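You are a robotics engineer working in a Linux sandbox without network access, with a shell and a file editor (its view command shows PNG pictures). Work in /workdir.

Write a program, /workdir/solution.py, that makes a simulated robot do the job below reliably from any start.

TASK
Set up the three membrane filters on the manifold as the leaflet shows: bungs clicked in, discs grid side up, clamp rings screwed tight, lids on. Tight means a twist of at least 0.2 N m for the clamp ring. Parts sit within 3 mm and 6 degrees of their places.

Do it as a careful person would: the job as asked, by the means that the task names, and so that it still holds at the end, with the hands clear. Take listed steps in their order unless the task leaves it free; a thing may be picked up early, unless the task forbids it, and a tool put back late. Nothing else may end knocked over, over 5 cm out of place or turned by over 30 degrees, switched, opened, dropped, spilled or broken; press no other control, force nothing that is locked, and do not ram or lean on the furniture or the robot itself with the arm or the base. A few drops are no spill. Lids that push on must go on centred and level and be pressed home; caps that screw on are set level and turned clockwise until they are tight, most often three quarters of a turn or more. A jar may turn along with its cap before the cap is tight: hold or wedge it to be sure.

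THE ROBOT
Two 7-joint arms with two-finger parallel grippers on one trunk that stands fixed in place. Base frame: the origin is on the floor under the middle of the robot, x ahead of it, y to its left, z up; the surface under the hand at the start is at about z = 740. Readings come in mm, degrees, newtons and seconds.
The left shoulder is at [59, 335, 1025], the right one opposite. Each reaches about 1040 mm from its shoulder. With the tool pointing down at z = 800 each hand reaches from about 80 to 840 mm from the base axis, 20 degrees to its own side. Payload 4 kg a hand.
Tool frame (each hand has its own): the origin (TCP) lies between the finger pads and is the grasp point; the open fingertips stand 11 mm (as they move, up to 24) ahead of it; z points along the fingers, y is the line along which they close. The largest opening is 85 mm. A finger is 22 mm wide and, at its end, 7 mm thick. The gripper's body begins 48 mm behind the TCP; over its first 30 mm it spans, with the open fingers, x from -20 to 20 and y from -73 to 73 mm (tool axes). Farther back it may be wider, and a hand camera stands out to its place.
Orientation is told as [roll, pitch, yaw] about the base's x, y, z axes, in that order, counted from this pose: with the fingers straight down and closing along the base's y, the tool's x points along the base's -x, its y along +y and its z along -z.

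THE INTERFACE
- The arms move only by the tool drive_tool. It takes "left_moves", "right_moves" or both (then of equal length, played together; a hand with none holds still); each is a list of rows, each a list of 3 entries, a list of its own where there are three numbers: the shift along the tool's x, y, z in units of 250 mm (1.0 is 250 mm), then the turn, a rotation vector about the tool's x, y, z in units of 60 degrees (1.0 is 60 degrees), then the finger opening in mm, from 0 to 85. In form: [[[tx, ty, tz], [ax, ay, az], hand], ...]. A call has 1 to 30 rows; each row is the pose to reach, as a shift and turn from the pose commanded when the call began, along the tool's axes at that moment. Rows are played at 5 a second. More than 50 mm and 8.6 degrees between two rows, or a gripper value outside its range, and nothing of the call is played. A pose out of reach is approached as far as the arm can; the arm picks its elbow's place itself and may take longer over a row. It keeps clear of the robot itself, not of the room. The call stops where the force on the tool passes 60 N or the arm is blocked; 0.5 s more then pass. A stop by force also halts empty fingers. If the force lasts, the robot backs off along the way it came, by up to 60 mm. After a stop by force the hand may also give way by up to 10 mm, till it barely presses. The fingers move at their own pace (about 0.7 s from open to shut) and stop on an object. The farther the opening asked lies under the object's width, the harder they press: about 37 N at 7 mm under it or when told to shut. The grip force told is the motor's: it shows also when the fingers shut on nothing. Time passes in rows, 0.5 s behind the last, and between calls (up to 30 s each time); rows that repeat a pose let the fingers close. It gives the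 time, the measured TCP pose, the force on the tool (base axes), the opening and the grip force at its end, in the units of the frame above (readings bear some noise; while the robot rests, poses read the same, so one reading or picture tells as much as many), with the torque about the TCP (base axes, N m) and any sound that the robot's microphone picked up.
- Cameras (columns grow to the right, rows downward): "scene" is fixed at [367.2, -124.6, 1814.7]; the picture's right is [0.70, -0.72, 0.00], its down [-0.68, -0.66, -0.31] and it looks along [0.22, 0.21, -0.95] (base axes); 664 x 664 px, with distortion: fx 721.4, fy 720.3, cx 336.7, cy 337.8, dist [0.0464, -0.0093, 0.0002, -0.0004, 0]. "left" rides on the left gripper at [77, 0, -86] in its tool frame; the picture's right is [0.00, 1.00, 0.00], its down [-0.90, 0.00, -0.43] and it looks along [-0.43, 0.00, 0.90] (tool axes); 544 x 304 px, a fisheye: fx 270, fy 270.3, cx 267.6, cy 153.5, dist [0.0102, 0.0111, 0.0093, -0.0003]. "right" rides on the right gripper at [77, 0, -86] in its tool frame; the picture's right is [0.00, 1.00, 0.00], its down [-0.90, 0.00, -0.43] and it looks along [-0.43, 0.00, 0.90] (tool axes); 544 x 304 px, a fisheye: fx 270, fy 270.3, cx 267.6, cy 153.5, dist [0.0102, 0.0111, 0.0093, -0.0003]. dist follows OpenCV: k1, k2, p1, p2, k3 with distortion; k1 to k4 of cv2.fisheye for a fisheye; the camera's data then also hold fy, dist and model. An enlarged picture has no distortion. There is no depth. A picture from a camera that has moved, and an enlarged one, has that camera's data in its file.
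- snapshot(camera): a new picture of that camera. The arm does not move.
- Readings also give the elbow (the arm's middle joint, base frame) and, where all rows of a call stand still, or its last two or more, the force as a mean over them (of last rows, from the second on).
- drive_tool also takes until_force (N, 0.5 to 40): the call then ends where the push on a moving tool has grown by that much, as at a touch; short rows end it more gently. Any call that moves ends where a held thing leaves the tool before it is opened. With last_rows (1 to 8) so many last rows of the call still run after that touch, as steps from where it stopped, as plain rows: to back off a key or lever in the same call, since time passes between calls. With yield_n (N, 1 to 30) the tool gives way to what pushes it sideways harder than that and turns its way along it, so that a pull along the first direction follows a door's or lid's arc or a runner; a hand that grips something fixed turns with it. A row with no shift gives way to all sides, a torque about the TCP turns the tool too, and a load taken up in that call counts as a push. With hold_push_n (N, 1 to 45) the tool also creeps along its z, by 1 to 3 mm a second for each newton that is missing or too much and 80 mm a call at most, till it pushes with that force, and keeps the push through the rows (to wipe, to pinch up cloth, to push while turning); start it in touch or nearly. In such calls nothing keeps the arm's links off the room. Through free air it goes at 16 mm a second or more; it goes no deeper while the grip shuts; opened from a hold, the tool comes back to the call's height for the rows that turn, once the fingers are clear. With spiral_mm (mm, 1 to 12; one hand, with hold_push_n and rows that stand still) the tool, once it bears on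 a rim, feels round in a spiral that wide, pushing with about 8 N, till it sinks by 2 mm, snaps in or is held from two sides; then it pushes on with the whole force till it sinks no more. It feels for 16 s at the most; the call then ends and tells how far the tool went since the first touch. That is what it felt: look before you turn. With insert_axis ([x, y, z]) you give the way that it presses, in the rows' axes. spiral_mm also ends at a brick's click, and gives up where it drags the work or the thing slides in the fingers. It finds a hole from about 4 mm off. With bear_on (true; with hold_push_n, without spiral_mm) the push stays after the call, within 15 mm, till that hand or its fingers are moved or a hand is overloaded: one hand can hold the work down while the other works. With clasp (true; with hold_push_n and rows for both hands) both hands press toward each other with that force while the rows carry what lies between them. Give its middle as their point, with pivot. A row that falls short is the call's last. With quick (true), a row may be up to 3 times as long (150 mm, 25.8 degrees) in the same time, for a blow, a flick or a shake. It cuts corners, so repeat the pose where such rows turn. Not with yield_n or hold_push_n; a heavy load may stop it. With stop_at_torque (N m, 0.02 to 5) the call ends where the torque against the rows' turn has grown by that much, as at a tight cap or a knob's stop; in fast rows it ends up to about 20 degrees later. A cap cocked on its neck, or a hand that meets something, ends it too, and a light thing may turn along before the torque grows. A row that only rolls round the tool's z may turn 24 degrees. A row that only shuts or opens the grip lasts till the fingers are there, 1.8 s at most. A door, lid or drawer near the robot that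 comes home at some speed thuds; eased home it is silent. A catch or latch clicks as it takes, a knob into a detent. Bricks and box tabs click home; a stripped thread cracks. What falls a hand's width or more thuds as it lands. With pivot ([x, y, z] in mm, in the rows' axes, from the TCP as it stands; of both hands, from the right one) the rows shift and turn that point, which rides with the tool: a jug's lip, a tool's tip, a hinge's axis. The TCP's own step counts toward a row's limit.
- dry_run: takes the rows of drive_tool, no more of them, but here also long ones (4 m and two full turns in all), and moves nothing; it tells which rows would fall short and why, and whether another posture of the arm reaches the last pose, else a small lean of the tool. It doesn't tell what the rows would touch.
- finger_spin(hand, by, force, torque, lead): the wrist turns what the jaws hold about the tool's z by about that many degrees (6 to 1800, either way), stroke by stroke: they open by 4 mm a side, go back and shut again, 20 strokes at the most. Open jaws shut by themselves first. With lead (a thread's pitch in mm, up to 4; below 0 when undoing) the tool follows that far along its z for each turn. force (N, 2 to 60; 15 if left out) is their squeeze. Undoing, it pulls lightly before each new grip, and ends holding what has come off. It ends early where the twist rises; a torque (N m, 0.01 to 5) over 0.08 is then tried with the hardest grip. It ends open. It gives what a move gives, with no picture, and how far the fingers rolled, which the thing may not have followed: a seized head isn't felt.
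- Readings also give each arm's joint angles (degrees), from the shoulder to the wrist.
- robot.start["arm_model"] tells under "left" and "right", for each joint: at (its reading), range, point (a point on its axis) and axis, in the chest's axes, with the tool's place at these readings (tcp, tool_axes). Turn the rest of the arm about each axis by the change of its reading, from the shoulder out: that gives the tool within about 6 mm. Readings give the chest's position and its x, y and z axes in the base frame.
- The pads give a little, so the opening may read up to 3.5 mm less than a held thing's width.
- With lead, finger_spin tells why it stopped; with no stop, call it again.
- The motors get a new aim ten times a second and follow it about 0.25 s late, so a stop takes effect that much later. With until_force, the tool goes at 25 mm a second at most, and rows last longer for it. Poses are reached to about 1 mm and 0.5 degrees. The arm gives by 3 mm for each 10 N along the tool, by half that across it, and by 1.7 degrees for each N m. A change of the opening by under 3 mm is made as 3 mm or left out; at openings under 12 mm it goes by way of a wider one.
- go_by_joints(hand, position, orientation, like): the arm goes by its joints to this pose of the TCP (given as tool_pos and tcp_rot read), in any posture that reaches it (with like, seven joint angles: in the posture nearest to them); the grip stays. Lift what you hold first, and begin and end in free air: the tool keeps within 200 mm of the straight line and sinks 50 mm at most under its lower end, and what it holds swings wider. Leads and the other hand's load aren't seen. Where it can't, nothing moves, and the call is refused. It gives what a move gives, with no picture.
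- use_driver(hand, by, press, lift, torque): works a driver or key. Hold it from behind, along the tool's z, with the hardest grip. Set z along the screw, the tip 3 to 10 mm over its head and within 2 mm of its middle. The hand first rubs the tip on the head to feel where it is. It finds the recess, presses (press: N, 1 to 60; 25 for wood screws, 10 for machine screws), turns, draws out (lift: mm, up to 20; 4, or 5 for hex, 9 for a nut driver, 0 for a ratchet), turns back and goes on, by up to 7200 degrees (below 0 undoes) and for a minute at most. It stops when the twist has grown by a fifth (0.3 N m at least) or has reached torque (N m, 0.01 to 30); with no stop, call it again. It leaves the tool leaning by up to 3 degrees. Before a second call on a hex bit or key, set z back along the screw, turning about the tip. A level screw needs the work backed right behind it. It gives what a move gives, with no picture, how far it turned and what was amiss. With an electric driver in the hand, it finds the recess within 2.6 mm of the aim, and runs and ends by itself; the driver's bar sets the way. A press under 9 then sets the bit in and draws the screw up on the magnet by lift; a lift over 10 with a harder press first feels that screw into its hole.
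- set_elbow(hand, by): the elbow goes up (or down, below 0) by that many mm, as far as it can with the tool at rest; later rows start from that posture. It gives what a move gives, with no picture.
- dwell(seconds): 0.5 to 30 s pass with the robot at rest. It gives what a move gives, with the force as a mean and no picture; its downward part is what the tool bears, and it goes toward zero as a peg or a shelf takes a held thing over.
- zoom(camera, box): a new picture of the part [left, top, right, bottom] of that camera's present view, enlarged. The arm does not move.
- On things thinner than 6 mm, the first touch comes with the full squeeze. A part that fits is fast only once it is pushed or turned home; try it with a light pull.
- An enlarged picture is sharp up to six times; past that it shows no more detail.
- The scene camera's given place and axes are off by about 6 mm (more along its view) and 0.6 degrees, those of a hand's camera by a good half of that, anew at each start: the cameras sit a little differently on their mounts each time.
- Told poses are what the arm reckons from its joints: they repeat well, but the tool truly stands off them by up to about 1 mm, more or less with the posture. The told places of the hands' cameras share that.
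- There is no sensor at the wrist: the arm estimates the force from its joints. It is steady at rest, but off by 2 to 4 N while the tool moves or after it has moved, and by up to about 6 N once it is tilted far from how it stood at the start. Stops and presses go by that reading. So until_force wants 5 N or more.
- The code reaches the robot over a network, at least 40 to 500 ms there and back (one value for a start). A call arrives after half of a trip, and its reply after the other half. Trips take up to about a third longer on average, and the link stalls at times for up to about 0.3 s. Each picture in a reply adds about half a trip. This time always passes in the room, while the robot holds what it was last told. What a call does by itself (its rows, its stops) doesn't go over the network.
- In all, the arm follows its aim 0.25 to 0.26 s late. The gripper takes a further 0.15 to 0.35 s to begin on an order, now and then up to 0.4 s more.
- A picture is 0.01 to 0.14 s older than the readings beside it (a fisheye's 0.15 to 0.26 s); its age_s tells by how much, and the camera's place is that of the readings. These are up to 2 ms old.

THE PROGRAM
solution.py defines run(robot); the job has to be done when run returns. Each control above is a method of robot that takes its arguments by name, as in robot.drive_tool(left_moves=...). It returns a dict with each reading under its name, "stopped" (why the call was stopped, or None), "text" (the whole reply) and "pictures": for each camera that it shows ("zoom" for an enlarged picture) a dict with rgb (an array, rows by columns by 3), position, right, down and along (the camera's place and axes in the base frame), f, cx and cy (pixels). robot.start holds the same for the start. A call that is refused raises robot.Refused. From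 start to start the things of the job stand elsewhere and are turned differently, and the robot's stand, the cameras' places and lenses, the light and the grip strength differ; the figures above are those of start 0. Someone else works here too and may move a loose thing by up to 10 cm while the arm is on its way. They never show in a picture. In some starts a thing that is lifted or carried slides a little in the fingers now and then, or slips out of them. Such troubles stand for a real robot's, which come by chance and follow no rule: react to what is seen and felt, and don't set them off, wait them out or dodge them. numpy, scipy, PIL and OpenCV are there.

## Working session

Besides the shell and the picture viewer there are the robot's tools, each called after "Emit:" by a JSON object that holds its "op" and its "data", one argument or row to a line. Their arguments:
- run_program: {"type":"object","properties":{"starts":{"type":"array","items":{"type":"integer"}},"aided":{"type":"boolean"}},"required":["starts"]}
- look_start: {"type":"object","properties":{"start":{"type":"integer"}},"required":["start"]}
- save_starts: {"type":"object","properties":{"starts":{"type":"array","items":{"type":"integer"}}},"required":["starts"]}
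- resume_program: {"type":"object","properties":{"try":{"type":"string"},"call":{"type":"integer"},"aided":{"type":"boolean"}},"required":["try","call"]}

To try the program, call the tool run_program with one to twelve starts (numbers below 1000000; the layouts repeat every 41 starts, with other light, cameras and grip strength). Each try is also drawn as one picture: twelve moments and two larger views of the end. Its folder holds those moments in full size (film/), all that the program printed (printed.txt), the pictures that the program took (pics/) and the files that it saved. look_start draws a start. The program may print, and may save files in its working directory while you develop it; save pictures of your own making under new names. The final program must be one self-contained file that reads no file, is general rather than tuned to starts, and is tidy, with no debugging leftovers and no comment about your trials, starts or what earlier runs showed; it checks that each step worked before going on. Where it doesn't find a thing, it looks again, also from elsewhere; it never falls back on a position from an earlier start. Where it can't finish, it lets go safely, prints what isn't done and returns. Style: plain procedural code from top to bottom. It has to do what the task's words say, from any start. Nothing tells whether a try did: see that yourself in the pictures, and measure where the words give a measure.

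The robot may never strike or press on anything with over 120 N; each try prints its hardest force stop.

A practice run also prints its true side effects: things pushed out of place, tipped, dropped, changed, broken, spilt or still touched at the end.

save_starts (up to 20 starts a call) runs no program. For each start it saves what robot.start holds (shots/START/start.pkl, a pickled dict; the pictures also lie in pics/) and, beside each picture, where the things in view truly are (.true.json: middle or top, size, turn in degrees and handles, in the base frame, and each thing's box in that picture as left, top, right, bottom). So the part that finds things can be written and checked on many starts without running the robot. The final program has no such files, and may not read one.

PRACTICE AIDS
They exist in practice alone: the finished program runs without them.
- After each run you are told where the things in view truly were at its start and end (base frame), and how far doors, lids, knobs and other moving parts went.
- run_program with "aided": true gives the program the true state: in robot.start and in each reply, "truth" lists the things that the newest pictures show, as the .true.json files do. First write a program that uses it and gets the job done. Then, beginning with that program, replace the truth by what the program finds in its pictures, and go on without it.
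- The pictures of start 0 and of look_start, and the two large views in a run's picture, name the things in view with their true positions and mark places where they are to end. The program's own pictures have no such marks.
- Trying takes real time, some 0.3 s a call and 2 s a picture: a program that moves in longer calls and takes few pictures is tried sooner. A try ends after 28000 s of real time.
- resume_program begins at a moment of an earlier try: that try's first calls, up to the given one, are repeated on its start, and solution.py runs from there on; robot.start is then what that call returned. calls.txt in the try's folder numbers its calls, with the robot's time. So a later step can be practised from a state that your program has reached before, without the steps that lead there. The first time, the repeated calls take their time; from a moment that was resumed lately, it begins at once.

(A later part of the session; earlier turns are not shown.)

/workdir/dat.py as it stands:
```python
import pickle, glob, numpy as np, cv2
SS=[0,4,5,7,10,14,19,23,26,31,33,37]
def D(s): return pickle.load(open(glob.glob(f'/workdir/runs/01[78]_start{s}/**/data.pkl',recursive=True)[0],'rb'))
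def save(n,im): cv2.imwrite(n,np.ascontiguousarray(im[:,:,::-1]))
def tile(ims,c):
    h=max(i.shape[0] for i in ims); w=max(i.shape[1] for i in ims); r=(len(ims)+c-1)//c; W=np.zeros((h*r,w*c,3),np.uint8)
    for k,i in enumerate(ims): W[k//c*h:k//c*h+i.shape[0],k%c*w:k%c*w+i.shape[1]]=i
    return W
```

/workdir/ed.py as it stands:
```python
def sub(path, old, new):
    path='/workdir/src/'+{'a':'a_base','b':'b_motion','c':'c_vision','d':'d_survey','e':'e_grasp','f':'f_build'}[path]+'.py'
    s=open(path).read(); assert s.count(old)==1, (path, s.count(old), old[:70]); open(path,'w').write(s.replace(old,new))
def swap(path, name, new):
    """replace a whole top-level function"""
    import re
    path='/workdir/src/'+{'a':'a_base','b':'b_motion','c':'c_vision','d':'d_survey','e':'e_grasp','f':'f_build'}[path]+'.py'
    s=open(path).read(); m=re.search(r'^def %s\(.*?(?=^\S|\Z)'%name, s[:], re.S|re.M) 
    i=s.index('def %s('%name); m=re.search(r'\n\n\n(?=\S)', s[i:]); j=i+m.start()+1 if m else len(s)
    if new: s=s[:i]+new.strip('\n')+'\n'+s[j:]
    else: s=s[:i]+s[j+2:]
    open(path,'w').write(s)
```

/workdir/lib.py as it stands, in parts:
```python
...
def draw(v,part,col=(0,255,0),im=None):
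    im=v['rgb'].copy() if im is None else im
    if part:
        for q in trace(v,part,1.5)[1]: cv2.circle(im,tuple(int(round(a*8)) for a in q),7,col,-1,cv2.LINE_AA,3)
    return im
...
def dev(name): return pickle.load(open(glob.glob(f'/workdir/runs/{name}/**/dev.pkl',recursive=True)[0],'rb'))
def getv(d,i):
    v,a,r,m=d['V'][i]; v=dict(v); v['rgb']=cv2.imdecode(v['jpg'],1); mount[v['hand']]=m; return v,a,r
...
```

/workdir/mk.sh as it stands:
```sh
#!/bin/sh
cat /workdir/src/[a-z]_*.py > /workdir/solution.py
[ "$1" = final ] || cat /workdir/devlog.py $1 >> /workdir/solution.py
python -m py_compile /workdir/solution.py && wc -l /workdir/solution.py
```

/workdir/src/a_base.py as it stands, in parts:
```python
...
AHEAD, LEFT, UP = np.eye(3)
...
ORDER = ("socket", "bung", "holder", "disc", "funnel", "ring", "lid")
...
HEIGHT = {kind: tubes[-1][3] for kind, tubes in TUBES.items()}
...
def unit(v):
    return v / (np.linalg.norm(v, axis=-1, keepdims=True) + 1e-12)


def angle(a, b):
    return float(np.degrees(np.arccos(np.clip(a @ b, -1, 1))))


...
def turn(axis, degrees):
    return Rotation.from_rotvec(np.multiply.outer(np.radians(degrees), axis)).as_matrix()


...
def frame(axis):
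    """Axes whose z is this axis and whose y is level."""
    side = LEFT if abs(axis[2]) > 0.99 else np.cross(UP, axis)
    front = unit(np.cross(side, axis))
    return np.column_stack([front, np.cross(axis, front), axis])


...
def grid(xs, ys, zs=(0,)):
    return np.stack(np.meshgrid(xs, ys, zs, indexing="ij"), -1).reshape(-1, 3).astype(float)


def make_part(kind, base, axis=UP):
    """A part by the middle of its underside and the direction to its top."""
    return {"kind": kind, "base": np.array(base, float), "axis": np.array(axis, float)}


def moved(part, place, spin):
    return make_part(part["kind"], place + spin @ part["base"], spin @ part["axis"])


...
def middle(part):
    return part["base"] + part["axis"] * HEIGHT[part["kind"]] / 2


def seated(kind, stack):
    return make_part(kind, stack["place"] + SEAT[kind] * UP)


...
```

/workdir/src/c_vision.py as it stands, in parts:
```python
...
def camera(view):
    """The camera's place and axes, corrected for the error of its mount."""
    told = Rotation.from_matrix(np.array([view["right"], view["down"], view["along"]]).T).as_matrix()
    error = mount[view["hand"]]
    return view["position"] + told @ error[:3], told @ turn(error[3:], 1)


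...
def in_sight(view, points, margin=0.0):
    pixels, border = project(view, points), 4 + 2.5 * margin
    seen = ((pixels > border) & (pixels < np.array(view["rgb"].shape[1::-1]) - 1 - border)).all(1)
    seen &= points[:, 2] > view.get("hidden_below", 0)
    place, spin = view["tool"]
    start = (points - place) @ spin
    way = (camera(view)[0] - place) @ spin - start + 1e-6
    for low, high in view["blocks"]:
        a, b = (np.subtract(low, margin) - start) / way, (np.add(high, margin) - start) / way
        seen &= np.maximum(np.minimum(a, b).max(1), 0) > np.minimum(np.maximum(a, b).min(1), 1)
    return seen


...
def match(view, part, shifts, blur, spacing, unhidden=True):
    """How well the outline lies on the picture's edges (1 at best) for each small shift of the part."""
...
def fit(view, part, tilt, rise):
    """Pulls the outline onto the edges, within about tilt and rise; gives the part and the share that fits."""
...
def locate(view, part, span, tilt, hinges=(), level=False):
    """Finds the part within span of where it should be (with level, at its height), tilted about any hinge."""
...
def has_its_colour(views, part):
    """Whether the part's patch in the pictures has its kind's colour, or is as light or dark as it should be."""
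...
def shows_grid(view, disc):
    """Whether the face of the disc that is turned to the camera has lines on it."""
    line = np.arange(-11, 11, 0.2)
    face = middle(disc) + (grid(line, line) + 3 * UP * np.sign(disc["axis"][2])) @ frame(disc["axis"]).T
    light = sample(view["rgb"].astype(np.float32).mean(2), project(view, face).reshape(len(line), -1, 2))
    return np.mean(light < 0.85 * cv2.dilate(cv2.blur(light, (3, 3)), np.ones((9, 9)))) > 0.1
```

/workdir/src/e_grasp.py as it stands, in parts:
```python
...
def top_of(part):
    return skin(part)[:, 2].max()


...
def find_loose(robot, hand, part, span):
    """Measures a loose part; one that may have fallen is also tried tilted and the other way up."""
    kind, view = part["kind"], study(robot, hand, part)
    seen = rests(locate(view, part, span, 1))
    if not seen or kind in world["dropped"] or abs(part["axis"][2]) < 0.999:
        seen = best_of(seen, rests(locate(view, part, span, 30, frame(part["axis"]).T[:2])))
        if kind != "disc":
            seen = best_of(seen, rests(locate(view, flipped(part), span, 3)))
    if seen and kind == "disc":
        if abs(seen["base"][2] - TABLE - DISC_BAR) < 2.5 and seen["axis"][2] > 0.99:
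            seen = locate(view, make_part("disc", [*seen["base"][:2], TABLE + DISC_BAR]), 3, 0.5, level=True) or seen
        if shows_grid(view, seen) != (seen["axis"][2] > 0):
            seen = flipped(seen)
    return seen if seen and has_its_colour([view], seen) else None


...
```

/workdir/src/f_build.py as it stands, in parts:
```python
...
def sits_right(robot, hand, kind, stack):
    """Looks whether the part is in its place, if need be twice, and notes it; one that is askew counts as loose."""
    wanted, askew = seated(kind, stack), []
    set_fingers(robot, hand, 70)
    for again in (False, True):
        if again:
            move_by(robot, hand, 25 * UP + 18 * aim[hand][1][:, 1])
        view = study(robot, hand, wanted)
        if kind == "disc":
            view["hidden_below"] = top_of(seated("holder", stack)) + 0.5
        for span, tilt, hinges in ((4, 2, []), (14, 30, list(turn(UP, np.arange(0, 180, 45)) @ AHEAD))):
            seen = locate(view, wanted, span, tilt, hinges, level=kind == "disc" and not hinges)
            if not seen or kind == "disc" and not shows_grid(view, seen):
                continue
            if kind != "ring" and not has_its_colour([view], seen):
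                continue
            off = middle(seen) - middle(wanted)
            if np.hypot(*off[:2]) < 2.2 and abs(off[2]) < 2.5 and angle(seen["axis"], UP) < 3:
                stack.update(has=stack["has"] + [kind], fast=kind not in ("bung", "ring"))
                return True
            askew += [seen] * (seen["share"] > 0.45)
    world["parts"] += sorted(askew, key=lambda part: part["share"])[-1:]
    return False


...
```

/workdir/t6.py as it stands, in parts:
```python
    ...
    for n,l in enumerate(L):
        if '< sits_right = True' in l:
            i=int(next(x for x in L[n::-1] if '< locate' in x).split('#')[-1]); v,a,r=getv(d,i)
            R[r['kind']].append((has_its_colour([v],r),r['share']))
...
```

```bash
cd /workdir; sed -i "s/^G\['look'\]=.*/G['look']=lambda *a,**k:{}\nG['camera']=lambda v:(np.array([600,100,2000.]),np.eye(3))/" fake.py; OMP_NUM_THREADS=1 python fake.py 4 26; python - <<'E'
from lib import *
import time
d=dev('023_start6'); ims=[]
for i in (26,28):
    v,a,r=getv(d,i); res=[]
    for t in (18,21,24,27,30):
        ax=turn(UP,-10)@turn(LEFT,-t)@UP; c=middle(r)
        s=locate(v,make_part('bung',c-13*ax,ax),6,8)
        if s: res.append(s); print(t,s['base'],angle(s['axis'],UP),s['axis'],s['share'])
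    ims.append(draw(v,max(res,key=lambda s:s['share'])))
save('m1.png',tile(ims,2))
E
```

```text
4 b:L0 b:L0 b:L-14 h:L0 h:L-14v HO=1 h:L-14 d:L0 d:L0 d:L-14 f:L0 f:L0 f:R0 r:L0 via1(1s) via1(1s) screw=1 r:L0 screw=1 r:R0 screw=1 l:L0 l:L0 l:L-14 [] legs 112 t 762 cpu 10 []
26 b:L0 b:L-14 b:L-14 h:L0 h:L0 h:L-14 d:L0 d:L-14 d:L-28 f:R0 f:R0 f:R-14 r:L0 screw=1 r:L0 screw=1 r:L0 screw=1 l:L0 l:L0 l:L-14 [] legs 97 t 713 cpu 8 []
18 [581.35 127.   803.03] 20.757473771390806 [-0.34  0.1   0.94] 0.44075915217399597
21 [582.69 126.62 802.68] 24.23022288860797 [-0.39  0.11  0.91] 0.7587456107139587
24 [582.7  126.62 802.69] 24.23524901769301 [-0.4   0.11  0.91] 0.7562167048454285
27 [582.7  126.61 802.7 ] 24.24022626529585 [-0.4   0.11  0.91] 0.7561878561973572
30 [582.79 126.79 802.81] 24.63787901415559 [-0.4   0.1   0.91] 0.6902998685836792
18 [581.1  127.65 801.61] 19.98590607380592 [-0.33  0.07  0.94] 0.4212368428707123
21 [582.83 126.57 802.66] 24.27256745422027 [-0.4   0.11  0.91] 0.6997765302658081
24 [582.84 126.57 802.67] 24.27740464087573 [-0.4   0.11  0.91] 0.6997421383857727
27 [582.99 126.55 802.84] 24.350863956681323 [-0.4   0.11  0.91] 0.7065911889076233
30 [582.88 126.55 802.72] 24.298930909712528 [-0.4   0.11  0.91] 0.7033721208572388
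```

```bash
cd /workdir; python - <<'E'
from ed import *
swap('c','locate','''
def search(view, part, span, tilt, hinges, level):
    """The best fit, and its share, from a coarse and a fine scan of places and of tilts about the hinges."""
    kind, centre = part["kind"], middle(part)
    axes = [part["axis"]] + [turn(hinge, a) @ part["axis"] for hinge in hinges
                             for a in np.arange(-tilt, tilt + 1, 6) if a]
    guesses = [make_part(kind, centre - axis * HEIGHT[kind] / 2, axis) for axis in axes]
    across = np.eye(3) if level else frame(unit(centre - camera(view)[0])).T
    for reach, step, deep, blur in ((span, 1.0, 4, 3.0), (1.6, 0.32, 1.5, 1.3)):
        line = np.arange(-reach, reach + 0.01, step)
        layers = 0 if level else reach // deep
        shifts, depths = grid(line, line) @ across, np.arange(-layers, layers + 1) * deep
        tried = []
        for guess, depth in product(guesses, depths):
            placed = moved(guess, depth * across[2], np.eye(3))
            scores = match(view, placed, shifts, blur, 2.5)
            tried.append((scores.max(), moved(placed, shifts[scores.argmax()], np.eye(3))))
        guesses = [guess for _, guess in sorted(tried, key=lambda entry: -entry[0])[:4]]
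    return max((fit(view, guess, tilt, 0.35 if level else 5.0) for guess in guesses), key=lambda entry: entry[1])


def all_hinges(part):
    return list(turn(part["axis"], np.arange(0, 180, 45)) @ frame(part["axis"])[:, 0])


def locate(view, part, span, tilt, hinges=(), level=False):
    """Finds the part within span of where it should be (with level, at its height), tilted about any hinge."""
    found, share = search(view, part, span, tilt, hinges, level)
    if hinges and share < 0.6:
        again = search(view, found, 5, 6, all_hinges(found), level)
        found, share = max((found, share), again, key=lambda entry: entry[1])
    return {**found, "share": share} if share > 0.33 else None
''')
sub('f','(14, 30, list(turn(UP, np.arange(0, 180, 45)) @ AHEAD))','(14, 30, all_hinges(wanted))')
sub('e','30, frame(part["axis"]).T[:2])','30, all_hinges(part))')
E
./mk.sh; python - <<'E'
from lib import *
import time
for name,ids in (('023_start6',(26,28)),('023_start4',(76,79,88)),('023_start8',(39,))):
  d=dev(name)
  for i in ids:
    v,a,r=getv(d,i); t=time.time(); s=locate(v,a[0],14,30,all_hinges(a[0])); print(s and (s['base'],angle(s['axis'],UP),s['share']),r and r['share'],time.time()-t)
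# false askew finds on stacks that lack the part: use the guide pictures
import os,collections
R=collections.defaultdict(list)
for name in ('023_start2','023_start3','023_start12'):
    d=dev(name); L=open(f'runs/{name}/log.txt').read().split('\n')
    for n,l in enumerate(L):
        if '< sits_right = True' in l:
            i=int(next(x for x in L[n::-1] if '< locate' in x).split('#')[-1]); v,a,r=getv(d,i)
            if r['kind']=='lid': continue
            k=ORDER[ORDER.index(r['kind'])+1]; st={'place':r['base']*[1,1,0]}; w=seated(k,st); v.pop('hidden_below',0)
            if k=='disc': v['hidden_below']=top_of(seated('holder',st))+.5
            for s in (locate(v,w,4,2,level=k=='disc'),locate(v,w,14,30,all_hinges(w))):
                if s: R[k].append('%.2f%s%s dz%.0f'%(s['share'],'c'*int(has_its_colour([v],s)),'g'*int(k=='disc' and shows_grid(v,s)),(middle(s)-middle(w))[2]))
for k,x in R.items(): print(k,x)
E
```

```text
1599 /workdir/solution.py
(array([582.71, 126.61, 802.71]), 24.240005610848613, 0.7562071681022644) 0.36727017164230347 1.6838083267211914
(array([582.85, 126.56, 802.68]), 24.2840777168034, 0.6997112035751343) 0.3497768044471741 1.8349535465240479
(array([359.74, 319.26, 748.31]), 34.50724485997969, 0.590670645236969) None 1.8316218852996826
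(array([361.12, 319.18, 749.87]), 32.373015388604756, 0.6647540926933289) 0.3642381429672241 1.6796653270721436
(array([360.97, 319.3 , 749.67]), 32.37095141288686, 0.6448584794998169) 0.3319670855998993 1.567192792892456
(array([393.35, 538.86, 752.53]), 74.06977184288759, 0.6358506679534912) 0.5881466865539551 1.6454956531524658
disc ['0.57c dz0', '0.45c dz-7', '0.45c dz0', '0.39c dz-0', '0.52c dz0', '0.39c dz-3', '0.55c dz0', '0.46c dz-11', '0.52c dz-0', '0.51c dz-2', '0.48c dz-0', '0.41c dz-2', '0.57c dz0', '0.47c dz-10', '0.37c dz0', '0.55c dz-4', '0.51c dz-0']
funnel ['0.37 dz-10', '0.45 dz2', '0.46 dz2', '0.45 dz2', '0.47 dz2', '0.36 dz1', '0.41 dz-4', '0.54 dz1', '0.54 dz3', '0.58 dz0', '0.44 dz-9', '0.34 dz4', '0.48 dz0', '0.37 dz-3', '0.39 dz-1']
ring ['0.34 dz-21', '0.36 dz-21', '0.39 dz0', '0.38 dz10']
lid ['0.33 dz-5', '0.34 dz-14', '0.38 dz-8', '0.38 dz-4', '0.41 dz-11', '0.36 dz-8', '0.38 dz-14', '0.41 dz-9', '0.36 dz-14']
```

```bash
cd /workdir; ls; wc -l src/*.py; cat src/f_build.py
```

```text
__pycache__
dat.py
devlog.py
ed.py
exp.py
expbase.py
fake.py
geo.py
lg.sh
lib.py
lib0.py
m1.png
m2.png
m3.png
mk.sh
mont.py
mounts.pkl
obs.pkl
ov.sh
pics
pk.pkl
runs
shots
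solution.py
src
src_018
src_021
src_023
start0
t1.py
t10.py
t11.py
t2.py
t3.py
t4.py
t5.py
t6.py
t7.py
t8.py
t9.py
truth.py
  225 src/a_base.py
  245 src/b_motion.py
  233 src/c_vision.py
  239 src/d_survey.py
  255 src/e_grasp.py
  341 src/f_build.py
 1538 total


# ---------------------------------------------------------------- building the stacks

def measure_load(robot, hand):
    """Measures how the part sits in the fingers; gives by how many degrees it is off upright, or None."""
    load = moved(held[hand], *pose(hand))
    view, soft = study(robot, hand, load), load["kind"] == "bung"
    view["squash"] = 0.04 * soft
    seen = best_of(locate(view, load, 5, 4), locate(view, load, 14, 30, [pose(hand)[1][:, 1]]))
    if not seen or not holds(hand):
        return None
    if soft:
        # Squeezed rubber looks farther off than it is: take the distance at which it has only slid down.
        ray, pinched = unit(middle(seen) - camera(view)[0]), [p["base"] + 21 * p["axis"] for p in (load, seen)]
        weighted = ray * [25, 25, 1]
        farther = weighted @ (pinched[0] - pinched[1]) / (weighted @ ray)
        seen = moved(seen, np.clip(farther, -6, 3) * ray, np.eye(3))
    held[hand] = relative(seen, *pose(hand))
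    return angle(seen["axis"], UP)


def measure_stack(robot, hand, kind, stack):
    """Measures the stack's place by one of its parts; gives whether that was seen."""
    view = look(robot, hand, seated(kind, stack), 18)
    seen = locate(view, seated(kind, stack), 8, 0.5, level=True)
    if not seen or seen["share"] < 0.4:
        return False
    if kind == "disc" and not shows_grid(view, seen) or kind == "lid" and not has_its_colour([view], seen):
        return False
    stack["place"] = (seen["base"] + HEIGHT[kind] * seen["axis"]) * [1, 1, 0]
    return True


def hover(robot, stack, opening, height):
    """Takes an empty hand's fingertips to this height over the stack; gives the hand and that pose, or None."""
    leans, rolls, _ = grid((0, 12, 24, 35), ROLLS).T
    spins, leaning = attitude(rolls, leans), (leans > 0)[:, None]
    tips = stack["place"] + height * UP - 9 * leaning * unit(spins[:, :, 0] * [1, 1, 0])
    places = tips - spins[:, :, 2] * fingertip(opening) + 11 * leaning * spins[:, :, 0]
    choices = []
    for hand in HANDS:
        q, cost = rate(hand, [places + 30 * UP, places], spins, opening, skip=stack["place"])
        cost += leans / 6 + np.abs(q - joints(hand)).max(1) / 30
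        choices.append((cost.min(), hand, cost.argmin(), q[cost.argmin()]))
    for cost, hand, best, q in sorted(choices):
        if np.isfinite(cost) and park(robot, other(hand)):
            set_fingers(robot, hand, opening)
            if travel(robot, hand, q):
                return hand, places[best], spins[best]
    return None


def sits_right(robot, hand, kind, stack):
    """Looks whether the part is in its place, if need be twice, and notes it; one that is askew counts as loose."""
    wanted, askew = seated(kind, stack), []
    set_fingers(robot, hand, 70)
    for again in (False, True):
        if again:
            move_by(robot, hand, 25 * UP + 18 * aim[hand][1][:, 1])
        view = study(robot, hand, wanted)
        if kind == "disc":
            view["hidden_below"] = top_of(seated("holder", stack)) + 0.5
        for span, tilt, hinges in ((4, 2, []), (14, 30, all_hinges(wanted))):
            seen = locate(view, wanted, span, tilt, hinges, level=kind == "disc" and not hinges)
            if not seen or kind == "disc" and not shows_grid(view, seen):
                continue
            if kind != "ring" and not has_its_colour([view], seen):
                continue
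            off = middle(seen) - middle(wanted)
            if np.hypot(*off[:2]) < 2.2 and abs(off[2]) < 2.5 and angle(seen["axis"], UP) < 3:
                stack.update(has=stack["has"] + [kind], fast=kind not in ("bung", "ring"))
                return True
            askew += [seen] * (seen["share"] > 0.45)
    world["parts"] += sorted(askew, key=lambda part: part["share"])[-1:]
    return False


def review(robot, stack):
    """Looks at the stack from above: notes the next part if it is there, and strikes off those that are not."""
    coming = list(ORDER[len(stack["has"]):][:1]) * stack["fast"]
    over = hover(robot, stack, 70, max(top_of(seated(kind, stack)) for kind in stack["has"] + coming) + 10)
    if not over or coming and sits_right(robot, over[0], coming[0], stack):
        return
    glide(robot, over[0])
    for kind in stack["has"][::-1]:
        if kind != "ring" and measure_stack(robot, over[0], kind, stack):
            kept = ORDER.index(kind) + 1 + (kind == "funnel")
            stack.update(fast=stack["fast"] or kept < len(stack["has"]), has=stack["has"][:kept])
            return


def feel_in(robot, hand, seat, entry):
    """Lowers the held part onto its seat, a little to another side each time it catches; gives whether it is in."""
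    kind = held[hand]["kind"]
    slack = {"bung": 4.5, "holder": 5, "disc": 5.5, "funnel": 1.2, "ring": 47, "lid": 2.5}[kind]
    left = 49 if kind == "ring" else entry
    for aside in (np.zeros(3), *turn(UP, np.array([180, 60, 300, 120, 0, 240])) @ AHEAD):
        left = feel_along(robot, hand, seat + aside, -UP, (left + 4, -4), 6)
        if left < slack or not holds(hand):
            return True
        if left > entry + 2:
            break
        move_by(robot, hand, 4 * UP, step=4)
    return False


def deliver(robot, hand, stack):
    """Lines the held part up with its place, feels it in and lets go; gives whether it got that far."""
    kind = held[hand]["kind"]
    guide = GUIDE[kind]
    entry = top_of(seated(guide, stack)) - SEAT[kind]
    unseen = 0
    for attempt in range(8):
        q, cost = deliveries(hand, held[hand], stack)
        cost += np.abs(q - joints(hand)).max(1) / 200 + min(attempt, 2) * np.cos(np.radians(ROLLS - 100 * attempt))
        if unseen > 3 or not np.isfinite(cost.min()):
            return False
        arrived = travel(robot, hand, q[cost.argmin()])
        tilt = measure_load(robot, hand) if holds(hand) else None
        if not holds(hand):
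            return False
        if not arrived or tilt is None or tilt > 6:
            continue
        if not measure_stack(robot, hand, guide, stack):
            unseen += 1
            if unseen == 2:
                survey(robot)
            continue
        spin = pose(hand)[1]
        spin = towards(spin @ held[hand]["axis"], UP) @ spin
        seat = seated(kind, stack)["base"] - spin @ held[hand]["base"]
        if not settle(robot, hand, seat + (entry + 18) * UP, spin):
            continue
        if feel_in(robot, hand, seat, entry):
            let_go(robot, hand)
            clear = max(top_of(seated(k, stack)) for k in (kind, guide)) + 25
            move_by(robot, hand, (clear - tips_level(*pose(hand), asked[hand])) * UP, step=15)
            return True
        glide(robot, hand, seat + (entry + 28) * UP, step=10)
    return False


def clicked(stack):
    return any(apart(place, stack["place"]) < 40 for place in world["snaps"])


def click_in(robot, stack):
    """Presses the bung with the shut fingertips, harder and harder; gives whether it was heard to snap in."""
    over = not clicked(stack) and hover(robot, stack, 0, top_of(seated("bung", stack)))
    if over:
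        hand, place, spin = over
        settle(robot, hand, place + 12 * UP, spin)
        idle = now[hand + "_wrist_force"][2]
        if abs(feel_along(robot, hand, place, -UP, (5, -5), 6)) < 4:
            for _ in range(12):
                push = now[hand + "_wrist_force"][2] - idle
                if clicked(stack) or push > 52 or move_by(robot, hand, -np.clip((54 - push) / 4, 1.5, 7) * UP, step=3):
                    break
        move_by(robot, hand, 55 * UP, step=12)
    return clicked(stack)


def sits_on(part, stack):
    return apart(middle(part), stack["place"]) < 25


def fetch(robot, kind, stack):
    """One attempt to bring a part of this kind to the stack; gives the hand that set it down there, or None."""
    parts = [part for part in world["parts"] if part["kind"] == kind]
    if not parts:
        return None
    part = min(parts, key=lambda p: apart(middle(p), stack["place"]) + 300 * p.get("tries", 0) * (not sits_on(p, stack)))
    part["tries"] = part.get("tries", 0) + 1
    hand, end = pick_up(robot, part, stack) or (None, 0)
    if hand and end:
        hand = other(hand) if holds(hand) and hand_over(robot, hand, stack) else None
    if hand and holds(hand) and deliver(robot, hand, stack):
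        return hand
    for hand in list(held):
        put_back(robot, hand)
    return None


def add_part(robot, kind, stack):
    """Puts a part of this kind in its place, looking over the table and the stack again after each mishap."""
    for _ in range(6):
        hand = fetch(robot, kind, stack)
        if hand and sits_right(robot, hand, kind, stack):
            return
        if not any(part["kind"] == kind and sits_on(part, stack) for part in world["parts"]):
            survey(robot)
            review(robot, stack)
        if len(stack["has"]) != ORDER.index(kind):
            return


def plan_screwing(stack):
    """The hand that turns, its poses along a stroke, and postures from which both hands come in, or None."""
    centre, best = stack["place"], (np.inf, None)
    sides = attitude(np.arange(105, 256, 15.0), 82)
    sites = centre + (SEAT["holder"] + 30) * UP - 13 * unit(sides[:, :, 2] * [1, 1, 0])
    for turner in HANDS:
        q_out, steadying = rate(other(turner), [sites - 70 * sides[:, :, 2], sites], sides, 56, skip=centre)
        q_in = inverse(other(turner), sites, sides, q_out)[0]
        for lean in (0, 10, 18, 26, 34):
            spins = attitude(np.arange(400, -41, -8.0), lean)
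            pad = np.array([np.clip(-lean / 2.5, -7, 7), 0, fingertip(58)])
            level = SEAT["funnel"] + HEIGHT["funnel"] - 42.7 - pad[2] / np.cos(np.radians(lean))
            places = centre + level * UP - spins @ pad
            q_above, turning = rate(turner, [places + 85 * UP, places], spins, 66, skip=centre)
            q = inverse(turner, places, spins, q_above)[0]
            smooth = np.r_[np.abs(np.diff(q, axis=0)).max(1) < 25, False]
            for side in np.flatnonzero(steadying < 25):
                cost = turning + crowding(arm_gap(turner, q, 66, q_in[side], 44) + 3) / 2 + np.where(smooth, 0, np.inf)
                for rows in (16, 13, 10, 8, 6, 4):
                    worst = np.lib.stride_tricks.sliding_window_view(cost, rows + 1).max(1)
                    first, total = worst.argmin(), worst.min() + steadying[side] + lean / 4 + 100 / rows
                    if total < best[0]:
                        stroke = list(zip(places, spins))[first:first + rows + 1]
                        best = (total, (turner, stroke, q_above[first], q_out[side], sites[side]))
    return best[1]


def squeeze(robot, hand, opening, force):
    """Grips something that is fixed, at least this hard, and gives way until it doesn't push it sideways."""
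    before = np.array(now[hand + "_wrist_force"])
    set_fingers(robot, hand, opening)
    for _ in range(2):
        if now[hand + "_finger_force"] < force:
            set_fingers(robot, hand, asked[hand] - 3)
    closing = aim[hand][1][:, 1]
    sideways = (now[hand + "_wrist_force"] - before) @ closing
    if abs(sideways) > 4:
        move_by(robot, hand, np.clip(sideways / 5, -2.5, 2.5) * closing)
    return holds(hand)


def twist(turner, stack):
    """The clockwise twist on the ring in N m, as the mean of what both hands feel."""
    felt = [now[hand + "_ft_torque"][2] + np.cross(pose(hand)[0] - stack["place"], now[hand + "_wrist_force"])[2] / 1000
            for hand in (turner, other(turner))]
    return (felt[0] - felt[1]) / 2


def turn_ring(robot, turner, stroke, stack):
    """Turns the ring stroke by stroke, in the end with a harder grip; gives whether it came to resist firmly."""
    opening = 53
    for turned in range(0, 2300, 8 * (len(stroke) - 1)):
        if not squeeze(robot, turner, opening, 19 if turned < 1250 else 30):
            return False
        opening, give = asked[turner], aim[turner][0] - stroke[0][0]
        stopped = follow(robot, turner, [(place + give - 0.055 * row * UP, spin)
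                                         for row, (place, spin) in enumerate(stroke[1:], 1)])
        loaded = twist(turner, stack)
        set_fingers(robot, turner, 66)
        if stopped or loaded - twist(turner, stack) > 0.42:
            return not stopped
        if follow(robot, turner, [(place + UP, spin) for place, spin in stroke[::-1]]):
            return False
    return False


def screw_ring(robot, stack):
    """One hand holds the filter holder still while the other screws the ring down; gives whether it is tight."""
    plan = plan_screwing(stack)
    if not plan:
        return False
    turner, stroke, q_above, q_out, site = plan
    steady, planned, firm = other(turner), stack["place"], False
    set_fingers(robot, turner, 66)
    set_fingers(robot, steady, 56)
    park(robot, turner)
    if not (travel(robot, steady, q_out) and travel(robot, turner, q_above)):
        return False
    glide(robot, turner)
    if not measure_stack(robot, turner, "funnel", stack):
        park_both(robot, turner)
        survey(robot)
        review(robot, stack)
        return False
    shift = stack["place"] - planned
    stroke = [(place + shift, spin) for place, spin in stroke]
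    outside, facing = aim[steady]
    if feel_along(robot, steady, site + shift, facing[:, 2], (45, 0), 8) < 3 and squeeze(robot, steady, 34, 24):
        settle(robot, turner, stroke[0][0] + 70 * UP, stroke[0][1])
        if feel_along(robot, turner, stroke[0][0], -UP, (1,), 8) < 3.5:
            firm = turn_ring(robot, turner, stroke, stack)
        set_fingers(robot, turner, 66)
        move_by(robot, turner, 85 * UP, step=15)
    set_fingers(robot, steady, 56)
    glide(robot, steady, outside, step=15)
    down = moved(seated("ring", stack), -8 * UP, np.eye(3))
    seen = locate(study(robot, turner, down), down, 10, 2)
    park_both(robot, turner)
    return bool(firm and seen and middle(seen)[2] < middle(down)[2] + 3 and angle(seen["axis"], UP) < 4)


def build(robot):
    """Goes through the leaflet's steps, each for all the stacks that are ready for it."""
    for before, kind in zip(ORDER, ORDER[1:]):
        for stack in world["stacks"]:
            if stack["has"][-1] == before and stack["fast"]:
                add_part(robot, kind, stack)
            for _ in range(3):
                if stack["has"][-1] == kind and not stack["fast"] and (click_in if kind == "bung" else screw_ring)(robot, stack):
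                    stack["fast"] = True


def withdraw(robot):
    """Lets go of everything and takes both hands out of the way."""
    for hand in HANDS:
        if hand in held:
            put_back(robot, hand)
        elif holds(hand):
            let_go(robot, hand)
            move_by(robot, hand, -85 * aim[hand][1][:, 2], step=15)
    park_both(robot, "left")


def still_to_do():
    undone = [] if world["stacks"] else ["the manifold wasn't found"]
    for name, stack in zip(("left", "middle", "right"), world["stacks"]):
        undone += [f"{name} filter: {stack['has'][-1]} not fast"] * (not stack["fast"])
        undone += [f"{name} filter: no {kind}" for kind in ORDER if kind not in stack["has"]]
    return undone


def run(robot):
    read_robot(robot.start)
    try:
        for _ in range(3 * get_bearings(robot)):
            build(robot)
            for stack in world["stacks"]:
                review(robot, stack)
            if not still_to_do():
                break
    except robot.Refused as refusal:
        print("Stopped by a refused move:", refusal)
    withdraw(robot)
    print("Not done: " + "; ".join(still_to_do()) if still_to_do() else "All three filters are set up.")
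```

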